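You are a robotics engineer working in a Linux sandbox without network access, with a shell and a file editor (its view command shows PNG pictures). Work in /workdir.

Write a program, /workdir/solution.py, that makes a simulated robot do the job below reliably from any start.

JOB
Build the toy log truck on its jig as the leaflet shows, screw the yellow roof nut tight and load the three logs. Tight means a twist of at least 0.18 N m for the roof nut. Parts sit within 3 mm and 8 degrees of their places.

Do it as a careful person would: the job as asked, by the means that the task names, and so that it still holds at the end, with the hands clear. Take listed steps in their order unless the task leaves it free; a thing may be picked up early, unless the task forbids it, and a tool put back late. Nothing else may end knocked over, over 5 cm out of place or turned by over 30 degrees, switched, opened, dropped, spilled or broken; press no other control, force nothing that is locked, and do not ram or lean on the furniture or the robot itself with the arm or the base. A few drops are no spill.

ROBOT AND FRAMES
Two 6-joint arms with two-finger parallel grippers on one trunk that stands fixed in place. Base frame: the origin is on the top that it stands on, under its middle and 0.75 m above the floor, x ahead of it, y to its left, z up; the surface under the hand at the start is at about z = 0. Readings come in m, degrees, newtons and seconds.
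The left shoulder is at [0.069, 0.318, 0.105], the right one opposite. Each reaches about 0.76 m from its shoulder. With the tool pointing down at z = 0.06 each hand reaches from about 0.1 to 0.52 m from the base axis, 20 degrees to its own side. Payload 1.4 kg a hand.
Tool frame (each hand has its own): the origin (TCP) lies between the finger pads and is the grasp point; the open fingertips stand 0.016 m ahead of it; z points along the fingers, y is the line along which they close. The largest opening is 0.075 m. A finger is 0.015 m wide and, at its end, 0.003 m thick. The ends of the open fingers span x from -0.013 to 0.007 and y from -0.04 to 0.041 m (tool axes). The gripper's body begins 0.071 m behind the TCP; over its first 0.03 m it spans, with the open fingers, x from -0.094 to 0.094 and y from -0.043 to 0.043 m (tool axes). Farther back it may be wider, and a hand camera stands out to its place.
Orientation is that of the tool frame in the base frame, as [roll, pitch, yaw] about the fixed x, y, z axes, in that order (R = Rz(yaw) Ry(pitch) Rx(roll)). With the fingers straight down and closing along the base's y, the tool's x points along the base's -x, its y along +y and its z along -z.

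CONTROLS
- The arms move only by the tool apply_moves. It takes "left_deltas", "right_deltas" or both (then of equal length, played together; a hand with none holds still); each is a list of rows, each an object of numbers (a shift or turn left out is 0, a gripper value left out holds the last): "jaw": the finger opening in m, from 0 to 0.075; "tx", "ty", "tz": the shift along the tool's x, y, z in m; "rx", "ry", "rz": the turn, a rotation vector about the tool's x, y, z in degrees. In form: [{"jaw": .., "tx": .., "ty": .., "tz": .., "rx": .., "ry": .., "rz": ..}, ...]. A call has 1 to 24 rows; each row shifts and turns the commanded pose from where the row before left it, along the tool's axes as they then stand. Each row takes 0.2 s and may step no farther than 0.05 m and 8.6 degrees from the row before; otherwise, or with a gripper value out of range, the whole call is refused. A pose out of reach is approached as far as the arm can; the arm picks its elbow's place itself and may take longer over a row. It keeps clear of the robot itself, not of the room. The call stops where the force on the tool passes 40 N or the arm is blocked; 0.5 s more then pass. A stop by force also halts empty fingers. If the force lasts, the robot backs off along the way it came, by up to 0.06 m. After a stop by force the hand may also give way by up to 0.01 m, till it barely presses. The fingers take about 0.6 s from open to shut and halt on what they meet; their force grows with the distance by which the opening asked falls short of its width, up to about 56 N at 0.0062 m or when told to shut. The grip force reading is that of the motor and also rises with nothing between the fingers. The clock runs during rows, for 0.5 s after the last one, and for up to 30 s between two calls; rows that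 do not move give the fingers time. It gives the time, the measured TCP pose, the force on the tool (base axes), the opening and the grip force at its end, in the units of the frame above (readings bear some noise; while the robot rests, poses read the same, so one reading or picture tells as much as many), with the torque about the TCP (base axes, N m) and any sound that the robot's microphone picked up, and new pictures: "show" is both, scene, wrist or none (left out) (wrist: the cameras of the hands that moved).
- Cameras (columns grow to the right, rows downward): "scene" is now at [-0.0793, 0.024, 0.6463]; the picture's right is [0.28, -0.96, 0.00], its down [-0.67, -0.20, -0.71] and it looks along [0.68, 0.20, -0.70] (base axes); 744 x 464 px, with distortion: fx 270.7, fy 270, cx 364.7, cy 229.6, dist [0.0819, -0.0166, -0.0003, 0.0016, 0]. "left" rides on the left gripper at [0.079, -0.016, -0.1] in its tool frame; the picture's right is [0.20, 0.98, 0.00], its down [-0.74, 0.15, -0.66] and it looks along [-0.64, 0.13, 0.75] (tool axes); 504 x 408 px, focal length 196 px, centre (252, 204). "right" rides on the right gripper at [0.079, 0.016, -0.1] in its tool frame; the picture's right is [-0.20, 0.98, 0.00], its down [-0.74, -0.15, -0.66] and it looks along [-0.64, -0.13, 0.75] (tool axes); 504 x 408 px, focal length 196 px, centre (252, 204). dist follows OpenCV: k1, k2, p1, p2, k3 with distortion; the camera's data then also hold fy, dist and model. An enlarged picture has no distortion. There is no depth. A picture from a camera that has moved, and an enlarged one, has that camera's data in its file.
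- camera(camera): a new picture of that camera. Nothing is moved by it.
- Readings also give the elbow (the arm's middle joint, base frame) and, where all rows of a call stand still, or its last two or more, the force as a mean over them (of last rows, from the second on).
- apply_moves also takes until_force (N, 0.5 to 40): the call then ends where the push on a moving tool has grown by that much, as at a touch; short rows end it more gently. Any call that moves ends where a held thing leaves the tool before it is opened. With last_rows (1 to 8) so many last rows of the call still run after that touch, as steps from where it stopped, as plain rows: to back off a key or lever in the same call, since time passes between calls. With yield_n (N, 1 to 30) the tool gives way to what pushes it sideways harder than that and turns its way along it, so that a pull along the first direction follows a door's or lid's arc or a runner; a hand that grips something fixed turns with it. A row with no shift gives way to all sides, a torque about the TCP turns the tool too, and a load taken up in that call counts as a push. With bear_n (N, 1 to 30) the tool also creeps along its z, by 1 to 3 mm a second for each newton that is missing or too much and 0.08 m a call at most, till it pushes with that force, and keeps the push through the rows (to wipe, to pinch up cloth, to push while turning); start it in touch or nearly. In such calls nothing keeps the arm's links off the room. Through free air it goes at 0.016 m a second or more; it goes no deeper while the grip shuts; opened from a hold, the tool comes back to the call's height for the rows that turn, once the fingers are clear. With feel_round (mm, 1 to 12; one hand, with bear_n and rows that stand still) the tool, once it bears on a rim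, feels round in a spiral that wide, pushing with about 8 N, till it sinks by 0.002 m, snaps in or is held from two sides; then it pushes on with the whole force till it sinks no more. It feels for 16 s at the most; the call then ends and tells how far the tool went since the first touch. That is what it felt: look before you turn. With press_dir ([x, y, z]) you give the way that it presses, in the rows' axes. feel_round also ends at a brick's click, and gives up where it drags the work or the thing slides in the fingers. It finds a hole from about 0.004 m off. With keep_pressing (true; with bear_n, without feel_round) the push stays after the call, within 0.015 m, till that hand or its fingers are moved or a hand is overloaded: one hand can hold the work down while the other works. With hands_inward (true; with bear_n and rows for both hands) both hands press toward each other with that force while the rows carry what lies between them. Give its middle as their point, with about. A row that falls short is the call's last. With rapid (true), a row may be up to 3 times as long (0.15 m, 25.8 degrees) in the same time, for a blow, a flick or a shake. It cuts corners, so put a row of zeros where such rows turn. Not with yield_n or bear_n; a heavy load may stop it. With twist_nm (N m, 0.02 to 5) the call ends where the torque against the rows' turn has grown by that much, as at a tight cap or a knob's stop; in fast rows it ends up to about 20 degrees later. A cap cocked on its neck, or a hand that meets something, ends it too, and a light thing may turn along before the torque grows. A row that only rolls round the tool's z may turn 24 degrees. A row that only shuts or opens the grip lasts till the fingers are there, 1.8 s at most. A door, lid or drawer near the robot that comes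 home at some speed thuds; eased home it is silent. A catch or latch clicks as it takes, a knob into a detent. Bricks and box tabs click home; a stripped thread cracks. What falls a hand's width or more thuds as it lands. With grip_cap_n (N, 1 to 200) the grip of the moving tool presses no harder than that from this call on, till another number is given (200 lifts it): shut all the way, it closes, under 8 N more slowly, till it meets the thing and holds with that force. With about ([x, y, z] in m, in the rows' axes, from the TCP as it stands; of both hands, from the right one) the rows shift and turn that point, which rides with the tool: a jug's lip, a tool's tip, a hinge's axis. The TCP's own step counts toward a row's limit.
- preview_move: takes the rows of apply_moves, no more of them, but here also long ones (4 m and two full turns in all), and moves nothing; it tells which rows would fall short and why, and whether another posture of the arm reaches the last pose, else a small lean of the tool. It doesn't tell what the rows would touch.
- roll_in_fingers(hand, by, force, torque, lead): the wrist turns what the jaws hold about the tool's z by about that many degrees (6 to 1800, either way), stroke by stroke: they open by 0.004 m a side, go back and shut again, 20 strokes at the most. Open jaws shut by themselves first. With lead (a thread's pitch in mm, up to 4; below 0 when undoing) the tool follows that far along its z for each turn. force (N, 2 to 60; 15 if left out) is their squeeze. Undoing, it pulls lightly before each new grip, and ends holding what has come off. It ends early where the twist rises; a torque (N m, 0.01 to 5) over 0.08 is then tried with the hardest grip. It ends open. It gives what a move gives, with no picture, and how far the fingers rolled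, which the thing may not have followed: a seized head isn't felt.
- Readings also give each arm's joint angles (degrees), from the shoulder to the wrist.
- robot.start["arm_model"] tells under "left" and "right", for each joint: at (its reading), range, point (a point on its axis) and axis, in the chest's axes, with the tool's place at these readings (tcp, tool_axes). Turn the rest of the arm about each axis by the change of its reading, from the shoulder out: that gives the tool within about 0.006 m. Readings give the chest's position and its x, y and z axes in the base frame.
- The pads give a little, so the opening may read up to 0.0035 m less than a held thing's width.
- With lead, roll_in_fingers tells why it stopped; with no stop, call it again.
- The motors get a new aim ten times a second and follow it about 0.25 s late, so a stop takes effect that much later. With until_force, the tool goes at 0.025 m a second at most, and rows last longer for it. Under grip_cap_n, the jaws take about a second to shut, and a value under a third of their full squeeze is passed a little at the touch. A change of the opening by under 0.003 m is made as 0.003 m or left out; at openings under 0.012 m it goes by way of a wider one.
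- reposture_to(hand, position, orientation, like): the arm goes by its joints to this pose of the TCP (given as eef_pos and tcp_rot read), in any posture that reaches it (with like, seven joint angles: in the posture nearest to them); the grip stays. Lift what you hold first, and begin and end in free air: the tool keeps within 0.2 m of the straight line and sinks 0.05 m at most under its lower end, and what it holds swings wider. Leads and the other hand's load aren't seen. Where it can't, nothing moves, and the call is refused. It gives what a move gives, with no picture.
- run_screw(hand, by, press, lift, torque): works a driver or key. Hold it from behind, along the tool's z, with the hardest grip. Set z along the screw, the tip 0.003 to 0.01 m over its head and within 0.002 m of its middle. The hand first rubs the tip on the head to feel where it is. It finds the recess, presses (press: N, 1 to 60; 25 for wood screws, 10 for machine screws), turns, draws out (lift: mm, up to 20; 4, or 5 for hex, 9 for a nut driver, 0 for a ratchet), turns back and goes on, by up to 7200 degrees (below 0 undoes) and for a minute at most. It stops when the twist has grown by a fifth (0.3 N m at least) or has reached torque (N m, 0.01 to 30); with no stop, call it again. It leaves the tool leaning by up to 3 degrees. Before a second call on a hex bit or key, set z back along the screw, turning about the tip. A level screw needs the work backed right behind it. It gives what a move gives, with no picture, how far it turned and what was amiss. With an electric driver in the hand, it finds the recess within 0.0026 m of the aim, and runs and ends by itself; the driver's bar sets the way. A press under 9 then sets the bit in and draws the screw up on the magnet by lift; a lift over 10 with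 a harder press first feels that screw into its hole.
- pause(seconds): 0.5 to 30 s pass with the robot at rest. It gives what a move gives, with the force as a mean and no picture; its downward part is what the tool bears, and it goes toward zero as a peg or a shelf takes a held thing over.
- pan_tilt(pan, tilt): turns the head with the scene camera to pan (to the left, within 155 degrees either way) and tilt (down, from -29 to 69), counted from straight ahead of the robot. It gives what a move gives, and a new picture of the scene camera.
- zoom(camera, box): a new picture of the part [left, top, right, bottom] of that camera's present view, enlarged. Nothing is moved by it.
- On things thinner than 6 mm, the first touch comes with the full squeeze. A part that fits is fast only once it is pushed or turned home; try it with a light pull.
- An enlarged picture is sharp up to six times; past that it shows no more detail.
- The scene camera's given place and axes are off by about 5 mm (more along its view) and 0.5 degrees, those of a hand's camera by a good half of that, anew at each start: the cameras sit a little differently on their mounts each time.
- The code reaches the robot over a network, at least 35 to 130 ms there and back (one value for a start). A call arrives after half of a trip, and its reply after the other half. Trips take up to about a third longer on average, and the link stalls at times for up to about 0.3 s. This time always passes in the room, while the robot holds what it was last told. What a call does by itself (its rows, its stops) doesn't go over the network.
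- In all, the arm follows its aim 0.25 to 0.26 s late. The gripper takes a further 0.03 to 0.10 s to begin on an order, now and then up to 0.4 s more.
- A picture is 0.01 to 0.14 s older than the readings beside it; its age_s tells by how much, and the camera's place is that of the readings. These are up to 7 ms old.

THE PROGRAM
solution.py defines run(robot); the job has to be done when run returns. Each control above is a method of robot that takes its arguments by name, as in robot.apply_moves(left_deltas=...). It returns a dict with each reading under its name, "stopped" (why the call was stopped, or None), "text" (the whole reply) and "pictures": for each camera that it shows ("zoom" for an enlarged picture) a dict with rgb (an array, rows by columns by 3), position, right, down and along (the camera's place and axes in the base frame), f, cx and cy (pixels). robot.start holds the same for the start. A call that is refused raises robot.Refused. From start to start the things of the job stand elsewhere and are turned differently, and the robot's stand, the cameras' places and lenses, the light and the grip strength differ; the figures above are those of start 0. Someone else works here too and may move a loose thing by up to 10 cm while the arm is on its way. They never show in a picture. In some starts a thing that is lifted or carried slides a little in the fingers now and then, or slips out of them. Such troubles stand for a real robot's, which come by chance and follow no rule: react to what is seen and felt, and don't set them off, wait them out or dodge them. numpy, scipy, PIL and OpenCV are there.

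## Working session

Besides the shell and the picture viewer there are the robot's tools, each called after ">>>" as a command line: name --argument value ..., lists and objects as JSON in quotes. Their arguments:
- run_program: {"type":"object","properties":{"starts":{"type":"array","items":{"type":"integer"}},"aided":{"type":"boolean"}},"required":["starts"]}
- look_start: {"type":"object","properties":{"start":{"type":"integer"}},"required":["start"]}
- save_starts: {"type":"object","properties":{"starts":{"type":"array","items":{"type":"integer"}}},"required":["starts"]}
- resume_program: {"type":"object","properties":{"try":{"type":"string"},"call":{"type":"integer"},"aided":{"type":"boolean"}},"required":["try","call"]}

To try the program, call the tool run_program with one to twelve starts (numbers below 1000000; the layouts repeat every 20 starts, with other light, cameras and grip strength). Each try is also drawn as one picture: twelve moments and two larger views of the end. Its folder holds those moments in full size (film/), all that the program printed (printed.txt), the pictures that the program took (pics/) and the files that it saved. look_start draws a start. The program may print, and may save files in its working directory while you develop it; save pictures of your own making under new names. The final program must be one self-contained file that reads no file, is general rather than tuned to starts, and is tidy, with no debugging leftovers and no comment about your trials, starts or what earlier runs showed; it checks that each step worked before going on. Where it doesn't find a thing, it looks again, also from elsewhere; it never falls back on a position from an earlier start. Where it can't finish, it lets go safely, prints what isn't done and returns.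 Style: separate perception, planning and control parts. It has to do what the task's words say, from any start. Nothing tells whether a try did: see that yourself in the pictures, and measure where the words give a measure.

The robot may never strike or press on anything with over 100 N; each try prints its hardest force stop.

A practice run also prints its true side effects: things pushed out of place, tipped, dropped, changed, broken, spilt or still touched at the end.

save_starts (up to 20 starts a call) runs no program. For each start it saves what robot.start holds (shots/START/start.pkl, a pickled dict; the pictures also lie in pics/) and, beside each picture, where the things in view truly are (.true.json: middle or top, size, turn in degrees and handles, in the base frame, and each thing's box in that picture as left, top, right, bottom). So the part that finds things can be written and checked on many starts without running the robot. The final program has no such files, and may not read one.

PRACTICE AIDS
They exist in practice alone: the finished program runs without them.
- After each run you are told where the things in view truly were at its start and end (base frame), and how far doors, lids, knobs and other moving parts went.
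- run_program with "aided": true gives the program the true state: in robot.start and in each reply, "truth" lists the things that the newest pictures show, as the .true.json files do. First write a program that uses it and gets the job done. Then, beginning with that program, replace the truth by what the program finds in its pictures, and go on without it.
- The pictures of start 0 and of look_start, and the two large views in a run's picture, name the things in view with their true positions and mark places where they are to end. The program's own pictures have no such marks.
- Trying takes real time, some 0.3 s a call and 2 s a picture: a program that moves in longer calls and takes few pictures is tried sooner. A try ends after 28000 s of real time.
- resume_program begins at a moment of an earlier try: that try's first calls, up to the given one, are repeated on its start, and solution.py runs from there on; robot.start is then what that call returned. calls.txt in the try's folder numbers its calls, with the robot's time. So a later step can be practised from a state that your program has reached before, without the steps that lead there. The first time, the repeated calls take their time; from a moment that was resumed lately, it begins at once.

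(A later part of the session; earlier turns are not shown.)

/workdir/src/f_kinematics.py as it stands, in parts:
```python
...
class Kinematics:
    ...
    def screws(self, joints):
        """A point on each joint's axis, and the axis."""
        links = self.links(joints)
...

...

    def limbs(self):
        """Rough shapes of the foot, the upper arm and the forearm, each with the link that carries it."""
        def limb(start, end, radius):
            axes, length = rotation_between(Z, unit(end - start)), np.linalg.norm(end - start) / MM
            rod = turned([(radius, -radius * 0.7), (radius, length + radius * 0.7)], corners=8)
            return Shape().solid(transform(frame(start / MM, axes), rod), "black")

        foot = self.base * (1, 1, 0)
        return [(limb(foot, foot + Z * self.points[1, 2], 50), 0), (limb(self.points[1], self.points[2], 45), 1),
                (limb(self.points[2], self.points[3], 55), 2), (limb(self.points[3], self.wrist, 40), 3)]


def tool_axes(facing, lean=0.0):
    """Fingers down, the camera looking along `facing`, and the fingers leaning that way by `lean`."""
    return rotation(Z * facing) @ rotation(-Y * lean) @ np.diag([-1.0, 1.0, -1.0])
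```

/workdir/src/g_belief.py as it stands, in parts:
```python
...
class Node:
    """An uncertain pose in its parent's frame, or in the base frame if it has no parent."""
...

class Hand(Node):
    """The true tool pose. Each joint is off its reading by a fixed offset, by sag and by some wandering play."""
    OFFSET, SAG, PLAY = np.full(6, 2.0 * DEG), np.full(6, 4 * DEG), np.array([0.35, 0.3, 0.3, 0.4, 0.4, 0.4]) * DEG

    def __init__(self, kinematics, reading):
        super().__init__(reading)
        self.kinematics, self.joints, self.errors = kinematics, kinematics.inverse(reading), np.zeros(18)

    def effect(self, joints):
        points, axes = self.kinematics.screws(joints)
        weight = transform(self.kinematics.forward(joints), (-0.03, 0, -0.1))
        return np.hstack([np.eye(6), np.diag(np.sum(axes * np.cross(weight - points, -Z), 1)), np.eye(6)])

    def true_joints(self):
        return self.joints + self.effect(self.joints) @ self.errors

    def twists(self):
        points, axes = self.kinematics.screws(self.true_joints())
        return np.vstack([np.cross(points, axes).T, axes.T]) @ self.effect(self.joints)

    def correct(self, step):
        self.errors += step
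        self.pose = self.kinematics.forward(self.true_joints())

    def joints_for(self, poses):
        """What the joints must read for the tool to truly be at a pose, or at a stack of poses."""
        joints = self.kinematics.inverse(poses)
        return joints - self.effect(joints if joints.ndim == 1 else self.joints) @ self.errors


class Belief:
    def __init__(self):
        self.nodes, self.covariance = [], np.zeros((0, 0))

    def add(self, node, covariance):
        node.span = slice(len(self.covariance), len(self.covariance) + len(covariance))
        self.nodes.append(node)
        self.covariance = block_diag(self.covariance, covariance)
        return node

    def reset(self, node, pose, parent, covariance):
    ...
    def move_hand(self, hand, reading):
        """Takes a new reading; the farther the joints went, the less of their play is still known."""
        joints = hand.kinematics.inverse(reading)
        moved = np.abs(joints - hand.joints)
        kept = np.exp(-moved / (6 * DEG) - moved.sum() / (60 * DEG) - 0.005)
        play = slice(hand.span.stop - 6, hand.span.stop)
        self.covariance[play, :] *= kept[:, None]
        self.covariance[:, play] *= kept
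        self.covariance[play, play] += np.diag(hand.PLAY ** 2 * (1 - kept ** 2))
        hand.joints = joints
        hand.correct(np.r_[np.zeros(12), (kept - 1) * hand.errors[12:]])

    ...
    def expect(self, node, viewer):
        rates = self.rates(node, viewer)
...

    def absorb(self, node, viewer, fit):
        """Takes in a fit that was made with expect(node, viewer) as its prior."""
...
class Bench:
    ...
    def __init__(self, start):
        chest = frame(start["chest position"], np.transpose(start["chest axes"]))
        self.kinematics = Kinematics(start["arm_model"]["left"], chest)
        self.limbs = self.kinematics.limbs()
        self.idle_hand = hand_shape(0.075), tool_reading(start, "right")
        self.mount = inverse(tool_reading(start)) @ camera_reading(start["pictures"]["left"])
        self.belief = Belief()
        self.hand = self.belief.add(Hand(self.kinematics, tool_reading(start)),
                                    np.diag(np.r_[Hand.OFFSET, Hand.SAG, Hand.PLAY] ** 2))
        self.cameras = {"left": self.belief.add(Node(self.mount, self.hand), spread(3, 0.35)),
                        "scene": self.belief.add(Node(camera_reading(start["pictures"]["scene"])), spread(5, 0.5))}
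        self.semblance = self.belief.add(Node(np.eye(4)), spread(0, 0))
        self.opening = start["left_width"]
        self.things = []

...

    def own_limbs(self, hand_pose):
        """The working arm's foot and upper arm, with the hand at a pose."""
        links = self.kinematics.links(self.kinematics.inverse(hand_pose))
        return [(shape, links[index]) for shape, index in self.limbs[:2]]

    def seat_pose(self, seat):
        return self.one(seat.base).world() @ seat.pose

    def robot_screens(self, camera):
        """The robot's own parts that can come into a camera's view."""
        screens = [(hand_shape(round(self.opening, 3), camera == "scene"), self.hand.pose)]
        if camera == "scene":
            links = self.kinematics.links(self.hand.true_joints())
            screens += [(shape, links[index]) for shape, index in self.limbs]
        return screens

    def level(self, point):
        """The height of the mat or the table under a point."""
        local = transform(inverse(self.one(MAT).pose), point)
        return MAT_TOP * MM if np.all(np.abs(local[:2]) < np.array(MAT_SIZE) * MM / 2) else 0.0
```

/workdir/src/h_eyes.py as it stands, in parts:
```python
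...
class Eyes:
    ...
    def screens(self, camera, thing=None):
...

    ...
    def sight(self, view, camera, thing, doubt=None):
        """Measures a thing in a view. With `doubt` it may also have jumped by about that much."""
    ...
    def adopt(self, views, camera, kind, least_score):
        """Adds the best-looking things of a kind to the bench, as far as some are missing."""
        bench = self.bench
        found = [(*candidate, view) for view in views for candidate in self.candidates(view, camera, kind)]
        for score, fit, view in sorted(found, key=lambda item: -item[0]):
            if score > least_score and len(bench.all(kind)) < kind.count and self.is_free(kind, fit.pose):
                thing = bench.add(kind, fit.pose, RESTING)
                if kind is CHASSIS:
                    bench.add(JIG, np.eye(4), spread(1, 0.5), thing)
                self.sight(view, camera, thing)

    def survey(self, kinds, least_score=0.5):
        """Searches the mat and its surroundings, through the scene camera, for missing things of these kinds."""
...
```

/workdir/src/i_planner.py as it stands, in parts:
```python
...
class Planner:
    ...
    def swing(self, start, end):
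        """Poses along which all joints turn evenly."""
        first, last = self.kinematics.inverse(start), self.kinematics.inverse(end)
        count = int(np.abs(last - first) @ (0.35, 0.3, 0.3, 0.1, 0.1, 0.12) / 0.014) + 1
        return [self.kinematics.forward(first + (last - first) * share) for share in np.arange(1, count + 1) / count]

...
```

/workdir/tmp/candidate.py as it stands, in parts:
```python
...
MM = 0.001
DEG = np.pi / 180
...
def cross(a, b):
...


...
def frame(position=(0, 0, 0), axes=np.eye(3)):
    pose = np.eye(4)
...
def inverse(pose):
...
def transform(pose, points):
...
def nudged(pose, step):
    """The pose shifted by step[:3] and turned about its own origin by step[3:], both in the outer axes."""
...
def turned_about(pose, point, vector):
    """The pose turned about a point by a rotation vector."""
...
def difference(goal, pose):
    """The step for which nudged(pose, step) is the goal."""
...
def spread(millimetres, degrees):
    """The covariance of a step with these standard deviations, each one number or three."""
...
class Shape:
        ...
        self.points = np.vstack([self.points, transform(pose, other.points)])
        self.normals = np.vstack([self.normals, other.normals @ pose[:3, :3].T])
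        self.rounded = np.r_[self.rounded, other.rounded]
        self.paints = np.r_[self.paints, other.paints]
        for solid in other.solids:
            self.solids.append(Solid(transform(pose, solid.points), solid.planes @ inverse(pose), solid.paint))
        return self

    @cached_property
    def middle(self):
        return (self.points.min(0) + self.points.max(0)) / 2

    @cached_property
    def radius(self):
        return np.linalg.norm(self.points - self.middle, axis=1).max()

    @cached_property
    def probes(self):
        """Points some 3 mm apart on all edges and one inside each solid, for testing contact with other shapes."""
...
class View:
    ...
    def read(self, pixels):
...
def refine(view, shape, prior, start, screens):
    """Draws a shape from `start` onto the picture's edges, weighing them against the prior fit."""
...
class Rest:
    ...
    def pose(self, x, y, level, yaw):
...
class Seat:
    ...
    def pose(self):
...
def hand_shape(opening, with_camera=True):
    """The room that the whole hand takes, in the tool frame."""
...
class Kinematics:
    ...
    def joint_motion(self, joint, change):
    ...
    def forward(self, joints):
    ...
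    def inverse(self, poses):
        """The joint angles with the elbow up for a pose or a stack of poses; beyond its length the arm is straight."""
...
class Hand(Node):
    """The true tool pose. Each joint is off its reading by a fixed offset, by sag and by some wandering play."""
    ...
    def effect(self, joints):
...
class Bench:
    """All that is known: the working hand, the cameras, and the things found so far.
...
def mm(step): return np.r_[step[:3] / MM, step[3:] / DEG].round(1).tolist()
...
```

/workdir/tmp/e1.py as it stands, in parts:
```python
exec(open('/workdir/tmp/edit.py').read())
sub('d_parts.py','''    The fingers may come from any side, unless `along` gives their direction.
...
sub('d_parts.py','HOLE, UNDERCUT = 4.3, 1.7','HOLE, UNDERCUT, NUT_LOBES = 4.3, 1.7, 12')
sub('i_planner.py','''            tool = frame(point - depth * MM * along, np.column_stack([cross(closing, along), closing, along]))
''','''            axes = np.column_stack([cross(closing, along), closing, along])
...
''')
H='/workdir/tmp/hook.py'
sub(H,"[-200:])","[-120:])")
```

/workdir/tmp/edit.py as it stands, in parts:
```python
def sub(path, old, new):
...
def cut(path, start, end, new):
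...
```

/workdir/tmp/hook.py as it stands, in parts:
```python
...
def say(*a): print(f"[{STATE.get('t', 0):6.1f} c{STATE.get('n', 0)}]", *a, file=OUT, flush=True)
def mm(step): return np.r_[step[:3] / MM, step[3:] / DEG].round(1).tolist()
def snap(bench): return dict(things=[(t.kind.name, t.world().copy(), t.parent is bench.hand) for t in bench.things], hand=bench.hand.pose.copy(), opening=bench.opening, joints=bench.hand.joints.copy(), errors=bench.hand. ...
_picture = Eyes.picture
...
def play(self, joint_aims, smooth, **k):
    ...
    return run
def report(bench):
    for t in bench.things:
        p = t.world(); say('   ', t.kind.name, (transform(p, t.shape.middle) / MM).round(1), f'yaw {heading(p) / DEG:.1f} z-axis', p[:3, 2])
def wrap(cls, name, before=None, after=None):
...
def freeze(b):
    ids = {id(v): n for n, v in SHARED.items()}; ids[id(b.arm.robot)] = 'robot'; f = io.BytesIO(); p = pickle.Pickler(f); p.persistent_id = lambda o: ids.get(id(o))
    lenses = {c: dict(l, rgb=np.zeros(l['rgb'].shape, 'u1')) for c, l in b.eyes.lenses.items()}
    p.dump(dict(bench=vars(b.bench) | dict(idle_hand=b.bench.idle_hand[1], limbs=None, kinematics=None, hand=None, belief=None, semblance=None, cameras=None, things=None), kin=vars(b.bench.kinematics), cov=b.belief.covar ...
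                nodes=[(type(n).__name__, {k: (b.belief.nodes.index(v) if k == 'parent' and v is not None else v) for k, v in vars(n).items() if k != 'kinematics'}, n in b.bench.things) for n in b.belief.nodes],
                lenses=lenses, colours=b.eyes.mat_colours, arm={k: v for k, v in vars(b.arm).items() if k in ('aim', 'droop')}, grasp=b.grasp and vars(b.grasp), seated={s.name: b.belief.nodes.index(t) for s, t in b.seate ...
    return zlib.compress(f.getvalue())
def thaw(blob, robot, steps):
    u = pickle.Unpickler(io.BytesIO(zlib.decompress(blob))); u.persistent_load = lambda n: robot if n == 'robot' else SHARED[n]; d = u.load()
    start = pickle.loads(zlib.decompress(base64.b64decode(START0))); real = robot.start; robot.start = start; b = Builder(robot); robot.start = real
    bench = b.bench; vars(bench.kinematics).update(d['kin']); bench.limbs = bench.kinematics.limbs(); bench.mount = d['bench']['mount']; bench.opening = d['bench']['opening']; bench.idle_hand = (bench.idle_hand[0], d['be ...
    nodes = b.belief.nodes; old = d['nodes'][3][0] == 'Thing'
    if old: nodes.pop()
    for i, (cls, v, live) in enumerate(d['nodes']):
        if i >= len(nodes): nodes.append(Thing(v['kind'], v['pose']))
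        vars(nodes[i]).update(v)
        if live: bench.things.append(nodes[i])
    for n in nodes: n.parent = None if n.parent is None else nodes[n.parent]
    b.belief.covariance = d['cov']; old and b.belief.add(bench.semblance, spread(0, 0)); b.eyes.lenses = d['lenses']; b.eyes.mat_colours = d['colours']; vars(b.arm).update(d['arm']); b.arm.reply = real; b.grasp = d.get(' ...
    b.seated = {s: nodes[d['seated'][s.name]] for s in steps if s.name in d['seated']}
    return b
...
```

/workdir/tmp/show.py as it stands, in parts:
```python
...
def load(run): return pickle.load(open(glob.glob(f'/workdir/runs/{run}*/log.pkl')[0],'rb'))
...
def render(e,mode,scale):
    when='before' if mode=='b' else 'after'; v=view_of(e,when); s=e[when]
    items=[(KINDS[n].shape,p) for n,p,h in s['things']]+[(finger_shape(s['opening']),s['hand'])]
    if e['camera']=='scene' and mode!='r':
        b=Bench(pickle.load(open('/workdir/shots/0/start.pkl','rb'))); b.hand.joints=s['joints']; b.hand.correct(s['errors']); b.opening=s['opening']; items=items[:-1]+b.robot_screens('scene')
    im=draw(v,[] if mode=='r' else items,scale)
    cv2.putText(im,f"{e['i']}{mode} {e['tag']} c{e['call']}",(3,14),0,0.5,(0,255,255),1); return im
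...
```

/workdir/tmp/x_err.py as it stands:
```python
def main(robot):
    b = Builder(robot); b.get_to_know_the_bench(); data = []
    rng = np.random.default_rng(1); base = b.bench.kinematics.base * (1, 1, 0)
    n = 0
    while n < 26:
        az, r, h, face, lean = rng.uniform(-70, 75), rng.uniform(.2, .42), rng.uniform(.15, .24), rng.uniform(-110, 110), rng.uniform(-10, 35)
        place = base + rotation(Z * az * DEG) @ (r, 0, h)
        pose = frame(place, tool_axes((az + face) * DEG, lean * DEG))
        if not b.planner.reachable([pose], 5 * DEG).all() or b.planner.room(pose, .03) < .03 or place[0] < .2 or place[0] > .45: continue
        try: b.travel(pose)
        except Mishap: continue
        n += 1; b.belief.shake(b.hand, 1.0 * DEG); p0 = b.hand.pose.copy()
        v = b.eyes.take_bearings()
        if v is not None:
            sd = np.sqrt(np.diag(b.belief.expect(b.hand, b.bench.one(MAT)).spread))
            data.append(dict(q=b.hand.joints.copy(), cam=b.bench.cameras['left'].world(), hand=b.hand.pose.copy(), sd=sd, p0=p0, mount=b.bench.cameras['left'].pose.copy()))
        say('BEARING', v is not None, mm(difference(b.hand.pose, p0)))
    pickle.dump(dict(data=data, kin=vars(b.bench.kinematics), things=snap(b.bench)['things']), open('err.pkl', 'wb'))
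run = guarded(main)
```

```bash
cd /workdir && cat > tmp/t_g.py <<'E'
exec(open('/workdir/tmp/show.py').read().split("if __name__")[0])
import sys
for run in sys.argv[1:]:
    L=load(run)['log']; out=[]
    for e in L[::max(len(L)//48,1)]:
        c=[p for n,p,h in e['after']['things'] if n=='chassis']
        if c: out.append(f"{e['i']}{e['camera'][0]}:{c[0][0,3]/MM:.0f},{c[0][1,3]/MM:.0f}")
    print(run,' '.join(out))
E
python tmp/t_g.py 022_start9 022_start8 021_start4 021_start0; grep -e found -e forget runs/022_start9/log.txt runs/022_start8/log.txt | grep stake | cut -c1-120
```

```text
022_start9 4s:340,334 5s:340,334 6s:342,334 7s:342,334 8l:338,334 9s:338,334 10s:339,334 11s:339,334 12s:339,334 13l:334,335 14s:334,335 15s:334,335 16s:334,335 17s:334,335 18l:329,334 19l:328,334 20l:328,334 21l:328,333 22l:328,333 23l:328,333 24l:327,332 25l:326,332 26l:326,332 27l:326,332 28l:326,332 29l:326,332 30l:325,332 31l:325,332 32l:325,332 33l:325,332 34l:325,332 35l:325,332 36l:325,332 37l:325,332 38l:325,332 39l:325,332 40l:325,332 41l:324,332 42l:324,332 43l:324,332 44l:324,332 45l:324,332 46l:324,332 47l:324,332
022_start8 4s:343,337 5s:343,337 6s:346,337 7s:346,337 8l:341,337 9s:342,337 10s:342,337 11s:342,337 12s:342,337 13l:335,336 14s:335,336 15s:335,336 16s:335,336 17s:335,336 18l:335,336 19l:335,335 20l:335,335 21l:335,335 22l:335,335 23l:335,335 24l:335,335 25l:335,335 26l:335,335 27l:335,335 28l:335,335 29l:335,335 30l:335,335 31l:335,335 32l:334,335 33l:334,335 34l:334,335 35l:334,335 36l:334,335 37l:334,335 38l:334,335 39l:334,335 40l:334,335 41l:334,335 42l:333,335 43l:333,335 44l:333,335 45l:333,335 46l:333,334 47l:333,334
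021_start4 10s:343,327 20l:347,329 30l:348,329 40l:349,329 50l:349,329 60l:349,329 70l:349,328 80l:351,329 90l:350,329 100l:350,329 110l:350,329 120s:350,329 130l:350,329 140l:350,329 150l:350,330 160l:350,330 170l:350,330 180l:350,330 190s:350,330 200l:350,330 210s:350,330 220l:350,330 230s:349,329 240s:349,330 250s:349,330 260s:349,330 270s:349,330 280s:350,330 290s:350,330 300l:351,330 310s:351,330 320l:351,330 330l:351,329 340l:351,329 350l:351,330 360l:351,329 370l:351,329 380s:351,329 390l:351,329 400s:351,329 410l:351,329 420s:351,329 430l:351,329 440s:351,329 450l:351,329 460l:351,329 470l:351,329 480l:351,329 490l:351,329 500l:351,329
021_start0 11s:340,326 22l:340,330 33l:340,330 44s:340,330 55l:340,330 66l:341,331 77l:340,330 88l:341,330 99s:341,330 110s:341,330 121l:341,330 132l:340,330 143s:340,330 154s:340,330 165l:340,330 176l:340,330 187l:340,330 198s:340,330 209l:340,330 220l:340,330 231l:339,330 242l:340,330 253s:340,330 264s:340,330 275l:340,330 286s:340,330 297l:340,330 308s:340,330 319s:341,331 330l:341,331 341l:341,331 352l:341,331 363s:341,330 374l:341,330 385l:341,330 396l:341,330 407s:341,331 418s:341,331 429l:341,331 440l:341,331 451l:341,331 462s:341,331 473l:341,331 484l:341,330 495l:341,331 506s:341,331 517s:341,331 528l:341,331 539l:341,330 550l:341,330 561s:341,331
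runs/022_start9/log.txt:[   4.4 c11] found stake rack [351.  83.  17.] [-0. -0.  1.]
runs/022_start9/log.txt:[   4.4 c11] found stake [299.  82.  39.] [-0.  0.  1.]
runs/022_start9/log.txt:[   4.4 c11] found stake [249.  81.  39.] [0. 0. 1.]
runs/022_start9/log.txt:[   4.4 c11] found stake [349.  82.  39.] [-0. -0.  1.]
runs/022_start9/log.txt:[   4.4 c11] found stake [249.  81.  39.] [-0.  0.  1.]
runs/022_start8/log.txt:[   4.1 c11] found stake rack [353.  85.  17.] [-0. -0.  1.]
runs/022_start8/log.txt:[   4.1 c11] found stake [351.  85.  39.] [-0. -0.  1.]
runs/022_start8/log.txt:[   4.1 c11] found stake [251.  85.  39.] [-0.  0.  1.]
runs/022_start8/log.txt:[   4.1 c11] found stake [409.  86.  39.] [ 0. -0.  1.]
runs/022_start8/log.txt:[   4.1 c11] found stake [306.  85.  39.] [-0.  0.  1.]
```

```bash
cd /workdir && cat > tmp/t_fit3.py <<'E'
exec(open('/workdir/tmp/show.py').read().split("if __name__")[0])
import sys
from scipy.optimize import least_squares
k=Bench(pickle.load(open('/workdir/shots/0/start.pkl','rb'))).kinematics
def data(run):
    L=load(run)['log']; Q=[];C=[]
    for e in L:
        if e['camera']!='left' or e['focal']>230 or sum(f[1]>.5 and f[2]>40 for f in e['fits'])<2: continue
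        s=e['after']; c=[p for n,p,h in s['things'] if n=='chassis'][0]; m=[p for n,p,h in s['things'] if n=='mat'][0]
        if any(h for n,p,h in s['things']) : continue
        G=frame((.352,.331,0))@inverse(m)
        Q.append(s['joints']); C.append(G@s['hand']@s['mount'])
    return np.array(Q),C,L[-1]['after']['mount']
for run in sys.argv[1:]:
    Q,C,M=data(run)
    if len(Q)>40: idx=np.linspace(0,len(Q)-1,40).astype(int); Q=Q[idx]; C=[C[i] for i in idx]
    h=Hand(k,k.forward(Q[0])); S=np.array([np.diag(h.effect(q)[:,6:12]) for q in Q])
    print(run,len(Q))
    def fk(q,e,links):
        P=np.eye(4)
        for i in range(6): P=P@nudged(np.eye(4),np.r_[links[i,:3],0,0,0])@turned_about(np.eye(4),k.points[i],links[i,3:])@k.joint_motion(i,q[i]+e[i]-k.rest[i])
        return P@k.tool
    def resid(p,use):
        off,sag,mt,links=p[:6],p[6:12],p[12:18],p[18:].reshape(6,6)*use
        out=[difference(fk(q,off+sag*s,links)@nudged(M,mt),c)/np.r_[[MM]*3,[.3*DEG]*3] for q,s,c in zip(Q,S,C)]
        return np.r_[np.ravel(out),off/(5*DEG),sag/(5*DEG),mt/np.r_[[2*MM]*3,[.4*DEG]*3],(p[18:].reshape(6,6)/np.r_[[10*MM]*3,[2*DEG]*3]).ravel()]
    for name in ('none','base-shift','base-tilt','base','all'):
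        use=np.zeros((6,6))
        if name in('base-shift','base'): use[0,:3]=1
        if name in('base-tilt','base'): use[0,3:5]=1
        if name=='all': use[:]=1
        r=least_squares(resid,np.zeros(54),args=(use,),x_scale=.01); R=r.fun[:6*len(Q)].reshape(-1,6)
        print('  %-10s rms mm %.2f deg %.2f'%(name,np.sqrt((R[:,:3]**2).mean()),.3*np.sqrt((R[:,3:]**2).mean())),'off',(r.x[:6]/DEG).round(1).tolist(),'sag',(r.x[6:12]/DEG).round(1).tolist(),'base',mm(r.x[18:24]) if 0 else np.r_[r.x[18:21]/MM,r.x[21:24]/DEG].round(1).tolist())
E
python tmp/t_fit3.py 022_start8 022_start9 022_start10 021_start4 021_start0
```

```text
022_start8 30
  none       rms mm 3.95 deg 0.50 off [-0.0, 3.4, -2.8, 4.0, 0.7, -1.0] sag [0.0, -4.2, -1.1, -2.2, -13.8, -0.2] base [0.0, 0.0, 0.0, 0.0, 0.0, 0.0]
  base-shift rms mm 0.93 deg 0.45 off [0.1, -0.5, 2.4, 1.8, 0.7, -0.9] sag [-0.0, 1.8, -3.9, 5.0, -7.2, -0.1] base [11.7, -0.5, 0.6, 0.0, 0.0, 0.0]
  base-tilt  rms mm 3.09 deg 0.76 off [0.1, 2.1, -0.9, 3.3, 0.8, -0.9] sag [0.0, -3.1, -4.7, -1.0, -21.4, -0.2] base [0.0, 0.0, 0.0, -0.0, 0.9, 0.0]
  base       rms mm 0.73 deg 0.13 off [0.0, -0.1, 1.8, 2.3, 0.7, -0.9] sag [0.0, 2.2, -1.6, 5.6, 5.9, -0.1] base [15.8, -1.1, -0.3, -0.2, -1.2, 0.0]
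  all        rms mm 0.68 deg 0.13 off [-0.1, 0.2, 1.0, 1.2, 0.4, -0.6] sag [0.0, 1.7, 1.6, 3.1, 4.8, -0.0] base [15.8, -0.9, -0.5, -0.2, -1.2, 0.0]
022_start9 30
  none       rms mm 6.81 deg 0.56 off [-0.7, 6.7, -5.1, 7.8, -0.4, -1.6] sag [-0.0, -9.6, -4.3, -13.4, -17.7, -1.0] base [0.0, 0.0, 0.0, 0.0, 0.0, 0.0]
  base-shift rms mm 0.91 deg 0.39 off [0.3, -0.1, 3.0, 4.0, -0.5, -0.6] sag [-0.0, 0.6, -6.4, 2.2, -6.0, -0.4] base [20.5, 4.8, -2.2, 0.0, 0.0, 0.0]
  base-tilt  rms mm 4.76 deg 1.14 off [-0.4, 3.5, -0.2, 6.0, -0.1, -1.3] sag [-0.0, -6.8, -13.8, -10.3, -35.2, -0.8] base [0.0, 0.0, 0.0, -0.2, 2.2, 0.0]
  base       rms mm 0.61 deg 0.13 off [0.2, 0.2, 1.7, 4.3, -0.7, -0.6] sag [-0.0, 1.0, -1.3, 2.9, 5.0, -0.4] base [24.1, 5.6, -2.7, 0.2, -1.1, 0.0]
  all        rms mm 0.57 deg 0.12 off [0.1, 0.3, 2.1, 2.4, -0.4, -0.5] sag [0.0, 1.5, -1.0, 1.2, 4.6, -0.2] base [24.1, 5.8, -1.1, 0.2, -1.1, -0.0]
022_start10 30
  none       rms mm 7.47 deg 0.46 off [-1.2, 7.0, -7.0, 8.6, -1.2, 0.3] sag [-0.0, -9.5, 1.1, -12.5, -16.2, -1.6] base [0.0, 0.0, 0.0, 0.0, 0.0, 0.0]
  base-shift rms mm 1.00 deg 0.25 off [-0.6, -0.3, 1.9, 5.3, -1.2, 0.9] sag [0.0, 1.3, -4.8, 3.7, -1.0, -0.3] base [22.6, 1.9, -4.2, 0.0, 0.0, 0.0]
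  base-tilt  rms mm 4.65 deg 1.17 off [-0.9, 3.1, -1.2, 6.5, -1.0, 0.5] sag [-0.0, -6.4, -10.0, -9.2, -39.4, -1.2] base [0.0, -0.0, 0.0, 0.0, 2.8, 0.0]
  base       rms mm 0.92 deg 0.18 off [-0.6, -0.1, 1.1, 5.4, -1.4, 0.9] sag [0.0, 1.5, -1.8, 4.1, 4.1, -0.3] base [24.3, 2.6, -4.4, 0.2, -0.5, 0.0]
  all        rms mm 0.87 deg 0.18 off [-0.5, -0.4, 1.2, 3.4, -1.2, 1.0] sag [0.0, 2.3, 0.8, 0.9, 3.3, -0.1] base [24.0, 2.7, -2.7, 0.2, -0.5, 0.1]
021_start4 40
  none       rms mm 2.80 deg 0.32 off [-0.5, -4.3, 5.0, -3.5, -0.6, -0.7] sag [-0.0, 6.6, -5.5, 7.1, 0.5, -1.1] base [0.0, 0.0, 0.0, 0.0, 0.0, 0.0]
  base-shift rms mm 0.89 deg 0.26 off [-0.1, -1.1, 0.4, -2.0, -0.4, -0.5] sag [0.0, 2.3, -0.8, 0.9, -3.6, -0.6] base [-7.8, 1.0, -2.3, 0.0, 0.0, 0.0]
  base-tilt  rms mm 2.08 deg 0.33 off [-0.4, -1.8, 3.8, -2.8, -0.4, -0.6] sag [-0.0, 3.9, -4.2, 8.2, 14.1, -0.5] base [0.0, 0.0, -0.0, -0.1, -1.4, 0.0]
  base       rms mm 0.90 deg 0.17 off [-0.1, -0.6, 0.5, -1.8, -0.3, -0.5] sag [-0.0, 1.8, -1.0, 2.0, 2.1, -0.5] base [-6.8, 0.9, -2.3, -0.0, -0.5, 0.0]
  all        rms mm 0.79 deg 0.18 off [-0.4, -0.3, -0.1, -1.4, 0.1, -0.4] sag [-0.0, 1.8, -0.4, 0.8, 2.3, -0.2] base [-6.6, 1.0, -1.3, -0.0, -0.5, 0.1]
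021_start0 40
  none       rms mm 1.23 deg 0.24 off [0.9, 0.8, -1.3, 0.6, 2.6, 0.5] sag [-0.0, 0.1, 2.2, -1.0, 4.7, -0.5] base [0.0, 0.0, 0.0, 0.0, 0.0, 0.0]
  base-shift rms mm 0.68 deg 0.23 off [0.8, -0.4, -0.1, 0.8, 2.5, 0.5] sag [0.0, 1.6, 0.0, 0.6, 2.4, -0.6] base [3.1, -0.4, -2.7, 0.0, 0.0, 0.0]
  base-tilt  rms mm 1.21 deg 0.23 off [0.9, 0.8, -1.1, 0.6, 2.7, 0.6] sag [-0.0, 0.1, 1.5, -0.4, 4.3, -0.5] base [0.0, 0.0, 0.0, -0.1, -0.0, 0.0]
  base       rms mm 0.57 deg 0.11 off [0.7, 0.1, 0.1, 1.0, 2.7, 0.5] sag [-0.0, 1.3, -0.4, 2.1, 2.9, -0.3] base [4.3, -0.8, -2.5, -0.1, -0.6, 0.0]
  all        rms mm 0.53 deg 0.11 off [0.4, 0.2, -0.2, 0.5, 2.1, 0.5] sag [-0.0, 1.2, 1.2, 0.7, 2.7, -0.3] base [4.4, -0.7, -1.1, -0.1, -0.6, -0.1]
```

```bash
cd /workdir && python - <<'E'
exec(open('/workdir/tmp/edit.py').read())
cut('g_belief.py','class Hand(Node):','class Belief:','''class Hand(Node):
    """The true tool pose.

    The arm's stand is somewhat off its place, and each joint is off its reading by a fixed offset, by sag and by
    some wandering play.
    """
    STAND = spread((14, 6, 4), (0.3, 0.8, 0.1))
    OFFSET, SAG = np.array([1.0, 1.0, 1.5, 3.5, 3.0, 3.0]) * DEG, np.full(6, 4 * DEG)
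    PLAY = np.array([0.35, 0.3, 0.3, 0.4, 0.4, 0.4]) * DEG

    def __init__(self, kinematics, reading):
        super().__init__(reading)
        self.kinematics, self.joints = kinematics, kinematics.inverse(reading)
        self.stand, self.errors = Node(np.eye(4)), np.zeros(18)

    def effect(self, joints):
        points, axes = self.kinematics.screws(joints)
        weight = transform(self.kinematics.forward(joints), (-0.03, 0, -0.1))
        return np.hstack([np.eye(6), np.diag(np.sum(axes * np.cross(weight - points, -Z), 1)), np.eye(6)])

    def true_joints(self, joints):
        return joints + self.effect(joints) @ self.errors

    def twists(self):
        points, axes = self.kinematics.screws(self.true_joints(self.joints))
        points, axes = transform(self.stand.pose, points), axes @ self.stand.pose[:3, :3].T
        return np.hstack([self.stand.twists(), np.vstack([np.cross(points, axes).T, axes.T]) @ self.effect(self.joints)])

    def correct(self, step):
        self.stand.correct(step[:6])
        self.errors += step[6:]
        self.pose = self.pose_at(self.joints)

    def pose_at(self, joints):
        """Where the tool truly is when the joints read so."""
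        return self.stand.pose @ self.kinematics.forward(self.true_joints(joints))

    def joints_for(self, poses):
        """What the joints must read for the tool to truly be at a pose, or at a stack of poses."""
        joints = self.kinematics.inverse(inverse(self.stand.pose) @ poses)
        return joints - self.effect(joints if joints.ndim == 1 else self.joints) @ self.errors

    def limbs(self, pose):
        """The (shape, pose) of the arm's limbs, from the foot out, with the tool at a pose."""
        links = self.kinematics.links(self.kinematics.inverse(inverse(self.stand.pose) @ pose))
        return [(shape, self.stand.pose @ link) for shape, link in zip(self.kinematics.limbs, links)]


''')
sub('g_belief.py','np.r_[np.zeros(12), (kept','np.r_[np.zeros(18), (kept')
sub('g_belief.py','''        self.limbs = self.kinematics.limbs()
''','')
sub('g_belief.py','''                                    np.diag(np.r_[Hand.OFFSET, Hand.SAG, Hand.PLAY] ** 2))''','''                                    block_diag(Hand.STAND, np.diag(np.r_[Hand.OFFSET, Hand.SAG, Hand.PLAY] ** 2)))''')
cut('g_belief.py','    def own_limbs(self','    def seat_pose','''    def own_limbs(self, hand_pose):
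        """The working arm's foot and upper arm, with the hand at a pose."""
        return self.hand.limbs(hand_pose)[:2]

''')
cut('g_belief.py','        screens = [(hand_shape(round(self.opening','    def level','''        hand = hand_shape(round(self.opening, 3), camera == "scene"), self.hand.pose
        return [hand, *self.hand.limbs(self.hand.pose)] if camera == "scene" else [hand]

''')
sub('f_kinematics.py','''    def limbs(self):
        """Rough shapes of the foot, the upper arm and the forearm, each with the link that carries it."""''','''    @cached_property
    def limbs(self):
        """Rough shapes of the first four links: the foot, the upper arm, the forearm and the wrist."""''')
cut('f_kinematics.py','        return [(limb(foot, foot','\n\ndef tool_axes','''        return [limb(foot, foot + Z * self.points[1, 2], 50), limb(self.points[1], self.points[2], 45),
                limb(self.points[2], self.points[3], 55), limb(self.points[3], self.wrist, 40)]
''')
sub('i_planner.py','''        first, last = self.kinematics.inverse(start), self.kinematics.inverse(end)''','''        first, last = self.bench.hand.joints_for(start), self.bench.hand.joints_for(end)''')
sub('i_planner.py','''[self.kinematics.forward(first + (last - first) * share)''','''[self.bench.hand.pose_at(first + (last - first) * share)''')
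sub('h_eyes.py','''                self.sight(view, camera, thing)

    def survey''','''                viewer = bench.cameras[camera]
                fit = refine(view, kind.shape, self.belief.expect(thing, viewer), fit.pose, self.screens(camera, thing))
                self.belief.absorb(thing, viewer, fit)

    def survey''')
sub('/workdir/tmp/hook.py','errors=bench.hand.errors.copy(),','errors=bench.hand.errors.copy(), stand=bench.hand.stand.pose.copy(),')
sub('/workdir/tmp/hook.py','idle_hand=b.bench.idle_hand[1], limbs=None,','idle_hand=b.bench.idle_hand[1],')
sub('/workdir/tmp/hook.py',"kin=vars(b.bench.kinematics),","kin={k: v for k, v in vars(b.bench.kinematics).items() if k != 'limbs'},")
sub('/workdir/tmp/hook.py'," bench.limbs = bench.kinematics.limbs();"," vars(bench.kinematics).pop('limbs', 0);")
sub('/workdir/tmp/hook.py',"{k: (b.belief.nodes.index(v) if k == 'parent' and v is not None else v) for","{k: (b.belief.nodes.index(v) if k == 'parent' and v is not None else v.pose if k == 'stand' else v) for")
sub('/workdir/tmp/hook.py',"    for n in nodes: n.parent =","    bench.hand.stand = Node(bench.hand.stand)\n    for n in nodes: n.parent =")
sub('/workdir/tmp/hook.py',"def report(bench):\n","def report(bench):\n    say('stand', mm(difference(bench.hand.stand.pose, np.eye(4))), 'errors', (bench.hand.errors[:12] / DEG).round(1).tolist())\n")
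sub('/workdir/tmp/show.py',"b.hand.correct(s['errors']);","b.hand.stand.pose=s.get('stand',np.eye(4)); b.hand.correct(np.r_[np.zeros(6),s['errors']]);")
E
grep -n "kinematics" src/*.py | grep -v "^src/[fg]" | cut -c1-170; ./build.sh tmp/hook.py tmp/x_err.py
```

```text
src/i_planner.py:71:        margin = np.minimum(bench.kinematics.margin(joints), bench.kinematics.margin(lifted))
src/i_planner.py:162:        self.bench, self.kinematics = bench, bench.kinematics
src/i_planner.py:206:        reach = np.linalg.norm((spots - self.kinematics.base)[:, :2], axis=1)
src/i_planner.py:227:        return self.kinematics.margin(self.bench.hand.joints_for(np.asarray(poses))) > margin
src/i_planner.py:231:        axis = cross(unit((pose[:3, 3] - self.kinematics.base) * (1, 1, 0)), Z)
src/j_arm.py:12:        self.robot, self.bench, self.hand, self.kinematics = robot, bench, bench.hand, bench.kinematics
src/j_arm.py:39:        if self.kinematics.margin(joint_aims).min() < -5 * DEG:
src/j_arm.py:41:        aims = [self.kinematics.forward(joints) for joints in joint_aims]
src/k_job.py:32:        place = self.bench.kinematics.base * (1, 1, 0) + rotation(Z * azimuth * DEG) @ (reach, 0, height)
src/k_job.py:75:        return min(bench.loose(kind), key=lambda thing: np.linalg.norm(thing.middle() - bench.kinematics.base))
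2420 solution.py
```

>>> run_program --starts '[9,10]'

```text
start 9: the program ran to its end; ended at 164 s after 85 calls; force stops 0; side effects: none; picture: runs/023_start9/film.png
truly, at the start (base frame, m): wheel set middle [0.262, 0.529, 0.035], turned -90.0 degrees; wheel set middle [0.262, 0.614, 0.035], turned -90.0 degrees; wheel set middle [0.262, 0.699, 0.035], turned -90.0 degrees; truck deck middle [0.377, 0.631, 0.019], turned -90.0 degrees; truck cab middle [0.451, 0.337, 0.043], turned 78.0 degrees; truck hood middle [0.472, 0.631, 0.025], turned -90.0 degrees; cab roof middle [0.475, 0.748, 0.019], turned -172.0 degrees; exhaust stack middle [0.468, 0.273, 0.033], turned -108.0 degrees; load stake middle [0.247, 0.08, 0.039], turned -90.0 degrees; load stake middle [0.297, 0.08, 0.039], turned -90.0 degrees; load stake middle [0.347, 0.08, 0.039], turned -90.0 degrees; load stake middle [0.397, 0.08, 0.039], turned -90.0 degrees; toy log middle [0.267, -0.032, 0.02], turned -158.0 degrees; toy log middle [0.337, -0.032, 0.02], turned -158.0 degrees; toy log middle [0.407, -0.032, 0.02], turned -157.0 degrees; roof nut middle [0.222, 0.026, 0.022], turned 23.0 degrees
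truly, at the end (base frame, m): wheel set middle [0.262, 0.529, 0.035], turned -90.0 degrees; wheel set middle [0.262, 0.614, 0.035], turned -90.0 degrees; wheel set middle [0.262, 0.699, 0.035], turned -90.0 degrees; truck deck middle [0.377, 0.631, 0.019], turned -90.0 degrees; truck cab middle [0.451, 0.337, 0.043], turned 78.0 degrees; truck hood middle [0.472, 0.631, 0.025], turned -90.0 degrees; cab roof middle [0.475, 0.748, 0.019], turned -172.0 degrees; exhaust stack middle [0.468, 0.273, 0.033], turned -108.0 degrees; load stake middle [0.247, 0.08, 0.039], turned -90.0 degrees; load stake middle [0.297, 0.08, 0.039], turned -90.0 degrees; load stake middle [0.347, 0.08, 0.039], turned -90.0 degrees; load stake middle [0.397, 0.08, 0.039], turned -90.0 degrees; toy log middle [0.267, -0.032, 0.02], turned -158.0 degrees; toy log middle [0.337, -0.032, 0.02], turned -158.0 degrees; toy log middle [0.407, -0.032, 0.02], turned -157.0 degrees; roof nut middle [0.222, 0.026, 0.022], turned 23.0 degrees
.pkl', 'wb'))
    
_pickle.PicklingError: Can't pickle <class '<run_path>.Shape'>: import of module '<run_path>' failed

cpu 50s wall 162s calls 85 pics 48

start 10: the program ran to its end; ended at 175 s after 86 calls; force stops 0; side effects: none; picture: runs/023_start10/film.png
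truly, at the start (base frame, m): wheel set middle [0.262, 0.529, 0.035], turned -90.0 degrees; wheel set middle [0.262, 0.614, 0.035], turned -90.0 degrees; wheel set middle [0.262, 0.699, 0.035], turned -90.0 degrees; truck deck middle [0.377, 0.631, 0.019], turned -90.0 degrees; truck cab middle [0.492, 0.503, 0.043], turned -108.0 degrees; truck hood middle [0.472, 0.631, 0.025], turned -90.0 degrees; cab roof middle [0.472, 0.732, 0.019], turned -90.0 degrees; exhaust stack middle [0.501, 0.308, 0.033], turned -134.0 degrees; load stake middle [0.247, 0.08, 0.039], turned -90.0 degrees; load stake middle [0.297, 0.08, 0.039], turned -90.0 degrees; load stake middle [0.347, 0.08, 0.039], turned -90.0 degrees; load stake middle [0.397, 0.08, 0.039], turned -90.0 degrees; toy log middle [0.267, -0.032, 0.02], turned -157.0 degrees; toy log middle [0.337, -0.032, 0.02], turned -157.0 degrees; toy log middle [0.407, -0.032, 0.02], turned -156.0 degrees; roof nut middle [0.24, 0.317, 0.022], turned -40.0 degrees
truly, at the end (base frame, m): wheel set middle [0.262, 0.699, 0.035], turned -90.0 degrees; truck deck middle [0.377, 0.631, 0.019], turned -90.0 degrees; truck cab middle [0.492, 0.503, 0.043], turned -108.0 degrees; truck hood middle [0.472, 0.631, 0.025], turned -90.0 degrees; cab roof middle [0.472, 0.732, 0.019], turned -90.0 degrees; exhaust stack middle [0.501, 0.308, 0.033], turned -134.0 degrees; load stake middle [0.247, 0.08, 0.039], turned -90.0 degrees; load stake middle [0.297, 0.08, 0.039], turned -90.0 degrees; load stake middle [0.347, 0.08, 0.039], turned -90.0 degrees; load stake middle [0.397, 0.08, 0.039], turned -90.0 degrees; toy log middle [0.267, -0.032, 0.02], turned -157.0 degrees; toy log middle [0.337, -0.032, 0.02], turned -157.0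 degrees; toy log middle [0.407, -0.032, 0.02], turned -156.0 degrees; roof nut middle [0.24, 0.317, 0.022], turned -40.0 degrees; truck chassis middle [0.342, 0.332, 0.08], turned -90.0 degrees; log truck jig board middle [0.352, 0.33, 0.019], turned -90.0 degrees
.pkl', 'wb'))
    
_pickle.PicklingError: Can't pickle <class '<run_path>.Shape'>: import of module '<run_path>' failed

cpu 51s wall 170s calls 86 pics 48
```

```bash
cd /workdir && for s in 9 10; do echo == $s; grep -e ' stand ' -e chassis\ \\[ -e 'stake \[' runs/023_start$s/log.txt | cut -c1-160 | sed -E 's/^\[ *[0-9.]+ //'| tail -6;  grep BEARING runs/023_start$s/log.txt | sed -E 's/.*BEARING //' | tr -d ' ' | tr '\n' ' '; echo; done; python tmp/t_g.py 023_start9 | cut -c1-500; python tmp/show.py 023_start9 2 1 5 10
```

```text
== 9
c31] stand [22.6, 2.6, 0.3, 0.0, -0.9, -0.0] errors [-0.4, 0.1, 1.5, 3.4, -0.5, -0.5, 0.0, 0.9, 2.6, 0.8, -0.0, -0.0]
c31]     chassis [341.2 333.8  79.5] yaw -89.3 z-axis [ 0. -0.  1.]
c31]     stake [348.4  82.3  38.9] yaw 1.6 z-axis [-0.  0.  1.]
c31]     stake [298.6  81.4  38.9] yaw 0.1 z-axis [-0. -0.  1.]
c31]     stake [247.9  80.7  39. ] yaw -0.3 z-axis [-0.  0.  1.]
c31]     stake [405.4  82.8  39. ] yaw -0.3 z-axis [0. 0. 1.]
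True[0.1,-1.4,1.5,-0.1,-0.2,-0.1] True[-0.1,-0.1,1.2,0.1,-0.0,0.2] True[-0.6,1.2,-0.8,0.2,0.2,-0.1] True[-0.4,0.2,-0.4,0.5,0.2,-0.0] True[-1.2,-1.0,-0.1,0.0,-0.4,-0.2] True[-0.8,-0.2,1.0,0.1,-0.2,-0.2] True[0.3,3.5,-0.3,0.3,-0.1,0.1] True[0.3,0.9,-0.5,0.2,0.2,0.0] True[0.7,0.4,-1.3,0.3,0.1,-0.1] True[-0.1,-2.5,-0.6,0.2,-0.0,-0.2] True[0.4,1.0,0.2,0.7,0.8,-0.6] True[0.3,-1.3,0.8,-0.0,-0.1,0.0] True[-1.1,1.3,0.4,0.1,-0.2,0.1] True[-0.7,1.2,0.9,-0.1,-0.2,0.0] True[-0.2,0.7,0.1,-0.0,-0.3,-0.2] True[0.5,-1.4,0.2,-0.1,-0.1,0.2] True[0.8,0.2,-2.0,0.4,0.0,-0.0] True[-0.2,0.0,-0.4,0.2,0.0,-0.3] True[-0.8,-1.7,-0.4,0.2,-0.1,-0.2] True[-1.6,-0.1,0.3,-0.2,-0.4,-0.2] True[0.1,0.3,-1.1,0.3,0.1,0.1] True[-2.6,0.9,-3.0,0.3,0.4,-0.1] True[-1.4,0.8,1.1,-0.1,-0.4,-0.0] True[-1.1,0.1,-1.5,0.2,0.0,-0.1] True[0.5,-1.9,0.3,0.1,0.1,-0.3] True[0.5,-0.7,0.1,0.0,-0.2,-0.0] 
== 10
c31] stand [28.0, -0.3, 0.6, 0.1, -0.3, -0.0] errors [-0.5, 0.0, 1.1, 4.4, -1.2, 1.0, 0.0, 0.7, 2.0, 0.5, -0.0, -0.0]
c31]     chassis [348.1 330.6  79.5] yaw -89.8 z-axis [ 0. -0.  1.]
c31]     stake [303.1  78.5  38.9] yaw -0.1 z-axis [-0.  0.  1.]
c31]     stake [353.   78.7  38.9] yaw -0.8 z-axis [-0. -0.  1.]
c31]     stake [252.3  78.3  39. ] yaw 0.8 z-axis [-0.  0.  1.]
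c31]     stake [410.2  78.6  39. ] yaw 0.3 z-axis [0. 0. 1.]
True[-1.3,-0.4,-0.1,-0.2,-0.3,0.1] True[0.3,-1.6,0.9,-0.3,-0.2,0.2] True[-0.4,-0.4,0.8,-0.1,-0.1,0.3] True[-0.1,1.3,-0.4,-0.1,-0.2,0.1] True[-0.7,0.7,1.0,0.3,-0.1,0.3] True[-1.1,-1.1,0.0,-0.1,-0.6,-0.1] True[-1.8,-0.4,0.8,-0.2,-0.2,-0.1] True[1.7,3.1,0.4,0.1,-0.1,0.3] True[0.7,0.6,0.3,0.0,-0.1,0.1] True[1.7,0.1,-0.7,0.3,-0.2,0.2] True[0.5,-2.6,-0.4,-0.0,-0.1,-0.1] True[0.6,0.4,-0.7,0.1,0.3,-0.1] True[0.1,-2.6,0.5,-0.1,0.1,0.0] True[-1.7,1.0,-0.6,-0.1,-0.1,0.1] True[-0.8,1.0,1.3,-0.2,-0.2,0.2] True[-0.3,0.1,0.6,-0.0,-0.2,-0.1] True[1.1,-2.7,0.1,-0.2,-0.2,0.1] True[2.5,-0.5,-0.6,0.2,-0.1,0.2] True[0.3,-0.3,0.7,-0.1,-0.1,-0.2] True[-0.0,-1.8,0.1,-0.1,-0.2,-0.1] True[-3.0,-0.2,-0.2,-0.4,-0.3,0.2] True[0.9,0.4,-0.8,0.2,-0.1,0.2] True[-1.0,0.3,-2.9,0.2,0.3,0.1] True[-0.3,-0.5,0.2,-0.2,-0.1,0.0] True[0.3,-0.2,-1.0,0.0,-0.0,0.1] True[-0.1,-1.6,0.8,0.1,-0.0,-0.0] 
023_start9 8l:341,334 9s:341,334 10s:341,334 11s:341,334 12s:341,334 13l:341,334 14s:341,334 15s:341,334 16s:341,334 17s:341,334 18l:341,334 19l:341,334 20l:341,334 21l:341,334 22l:341,334 23l:341,334 24l:341,334 25l:341,334 26l:341,334 27l:341,334 28l:341,334 29l:341,334 30l:341,334 31l:341,334 32l:341,334 33l:341,334 34l:341,334 35l:341,334 36l:341,334 37l:341,334 38l:341,334 39l:341,334 40l:341,334 41l:341,334 42l:341,334 43l:341,334 44l:341,334 45l:341,334 46l:341,334 47l:341,334
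```

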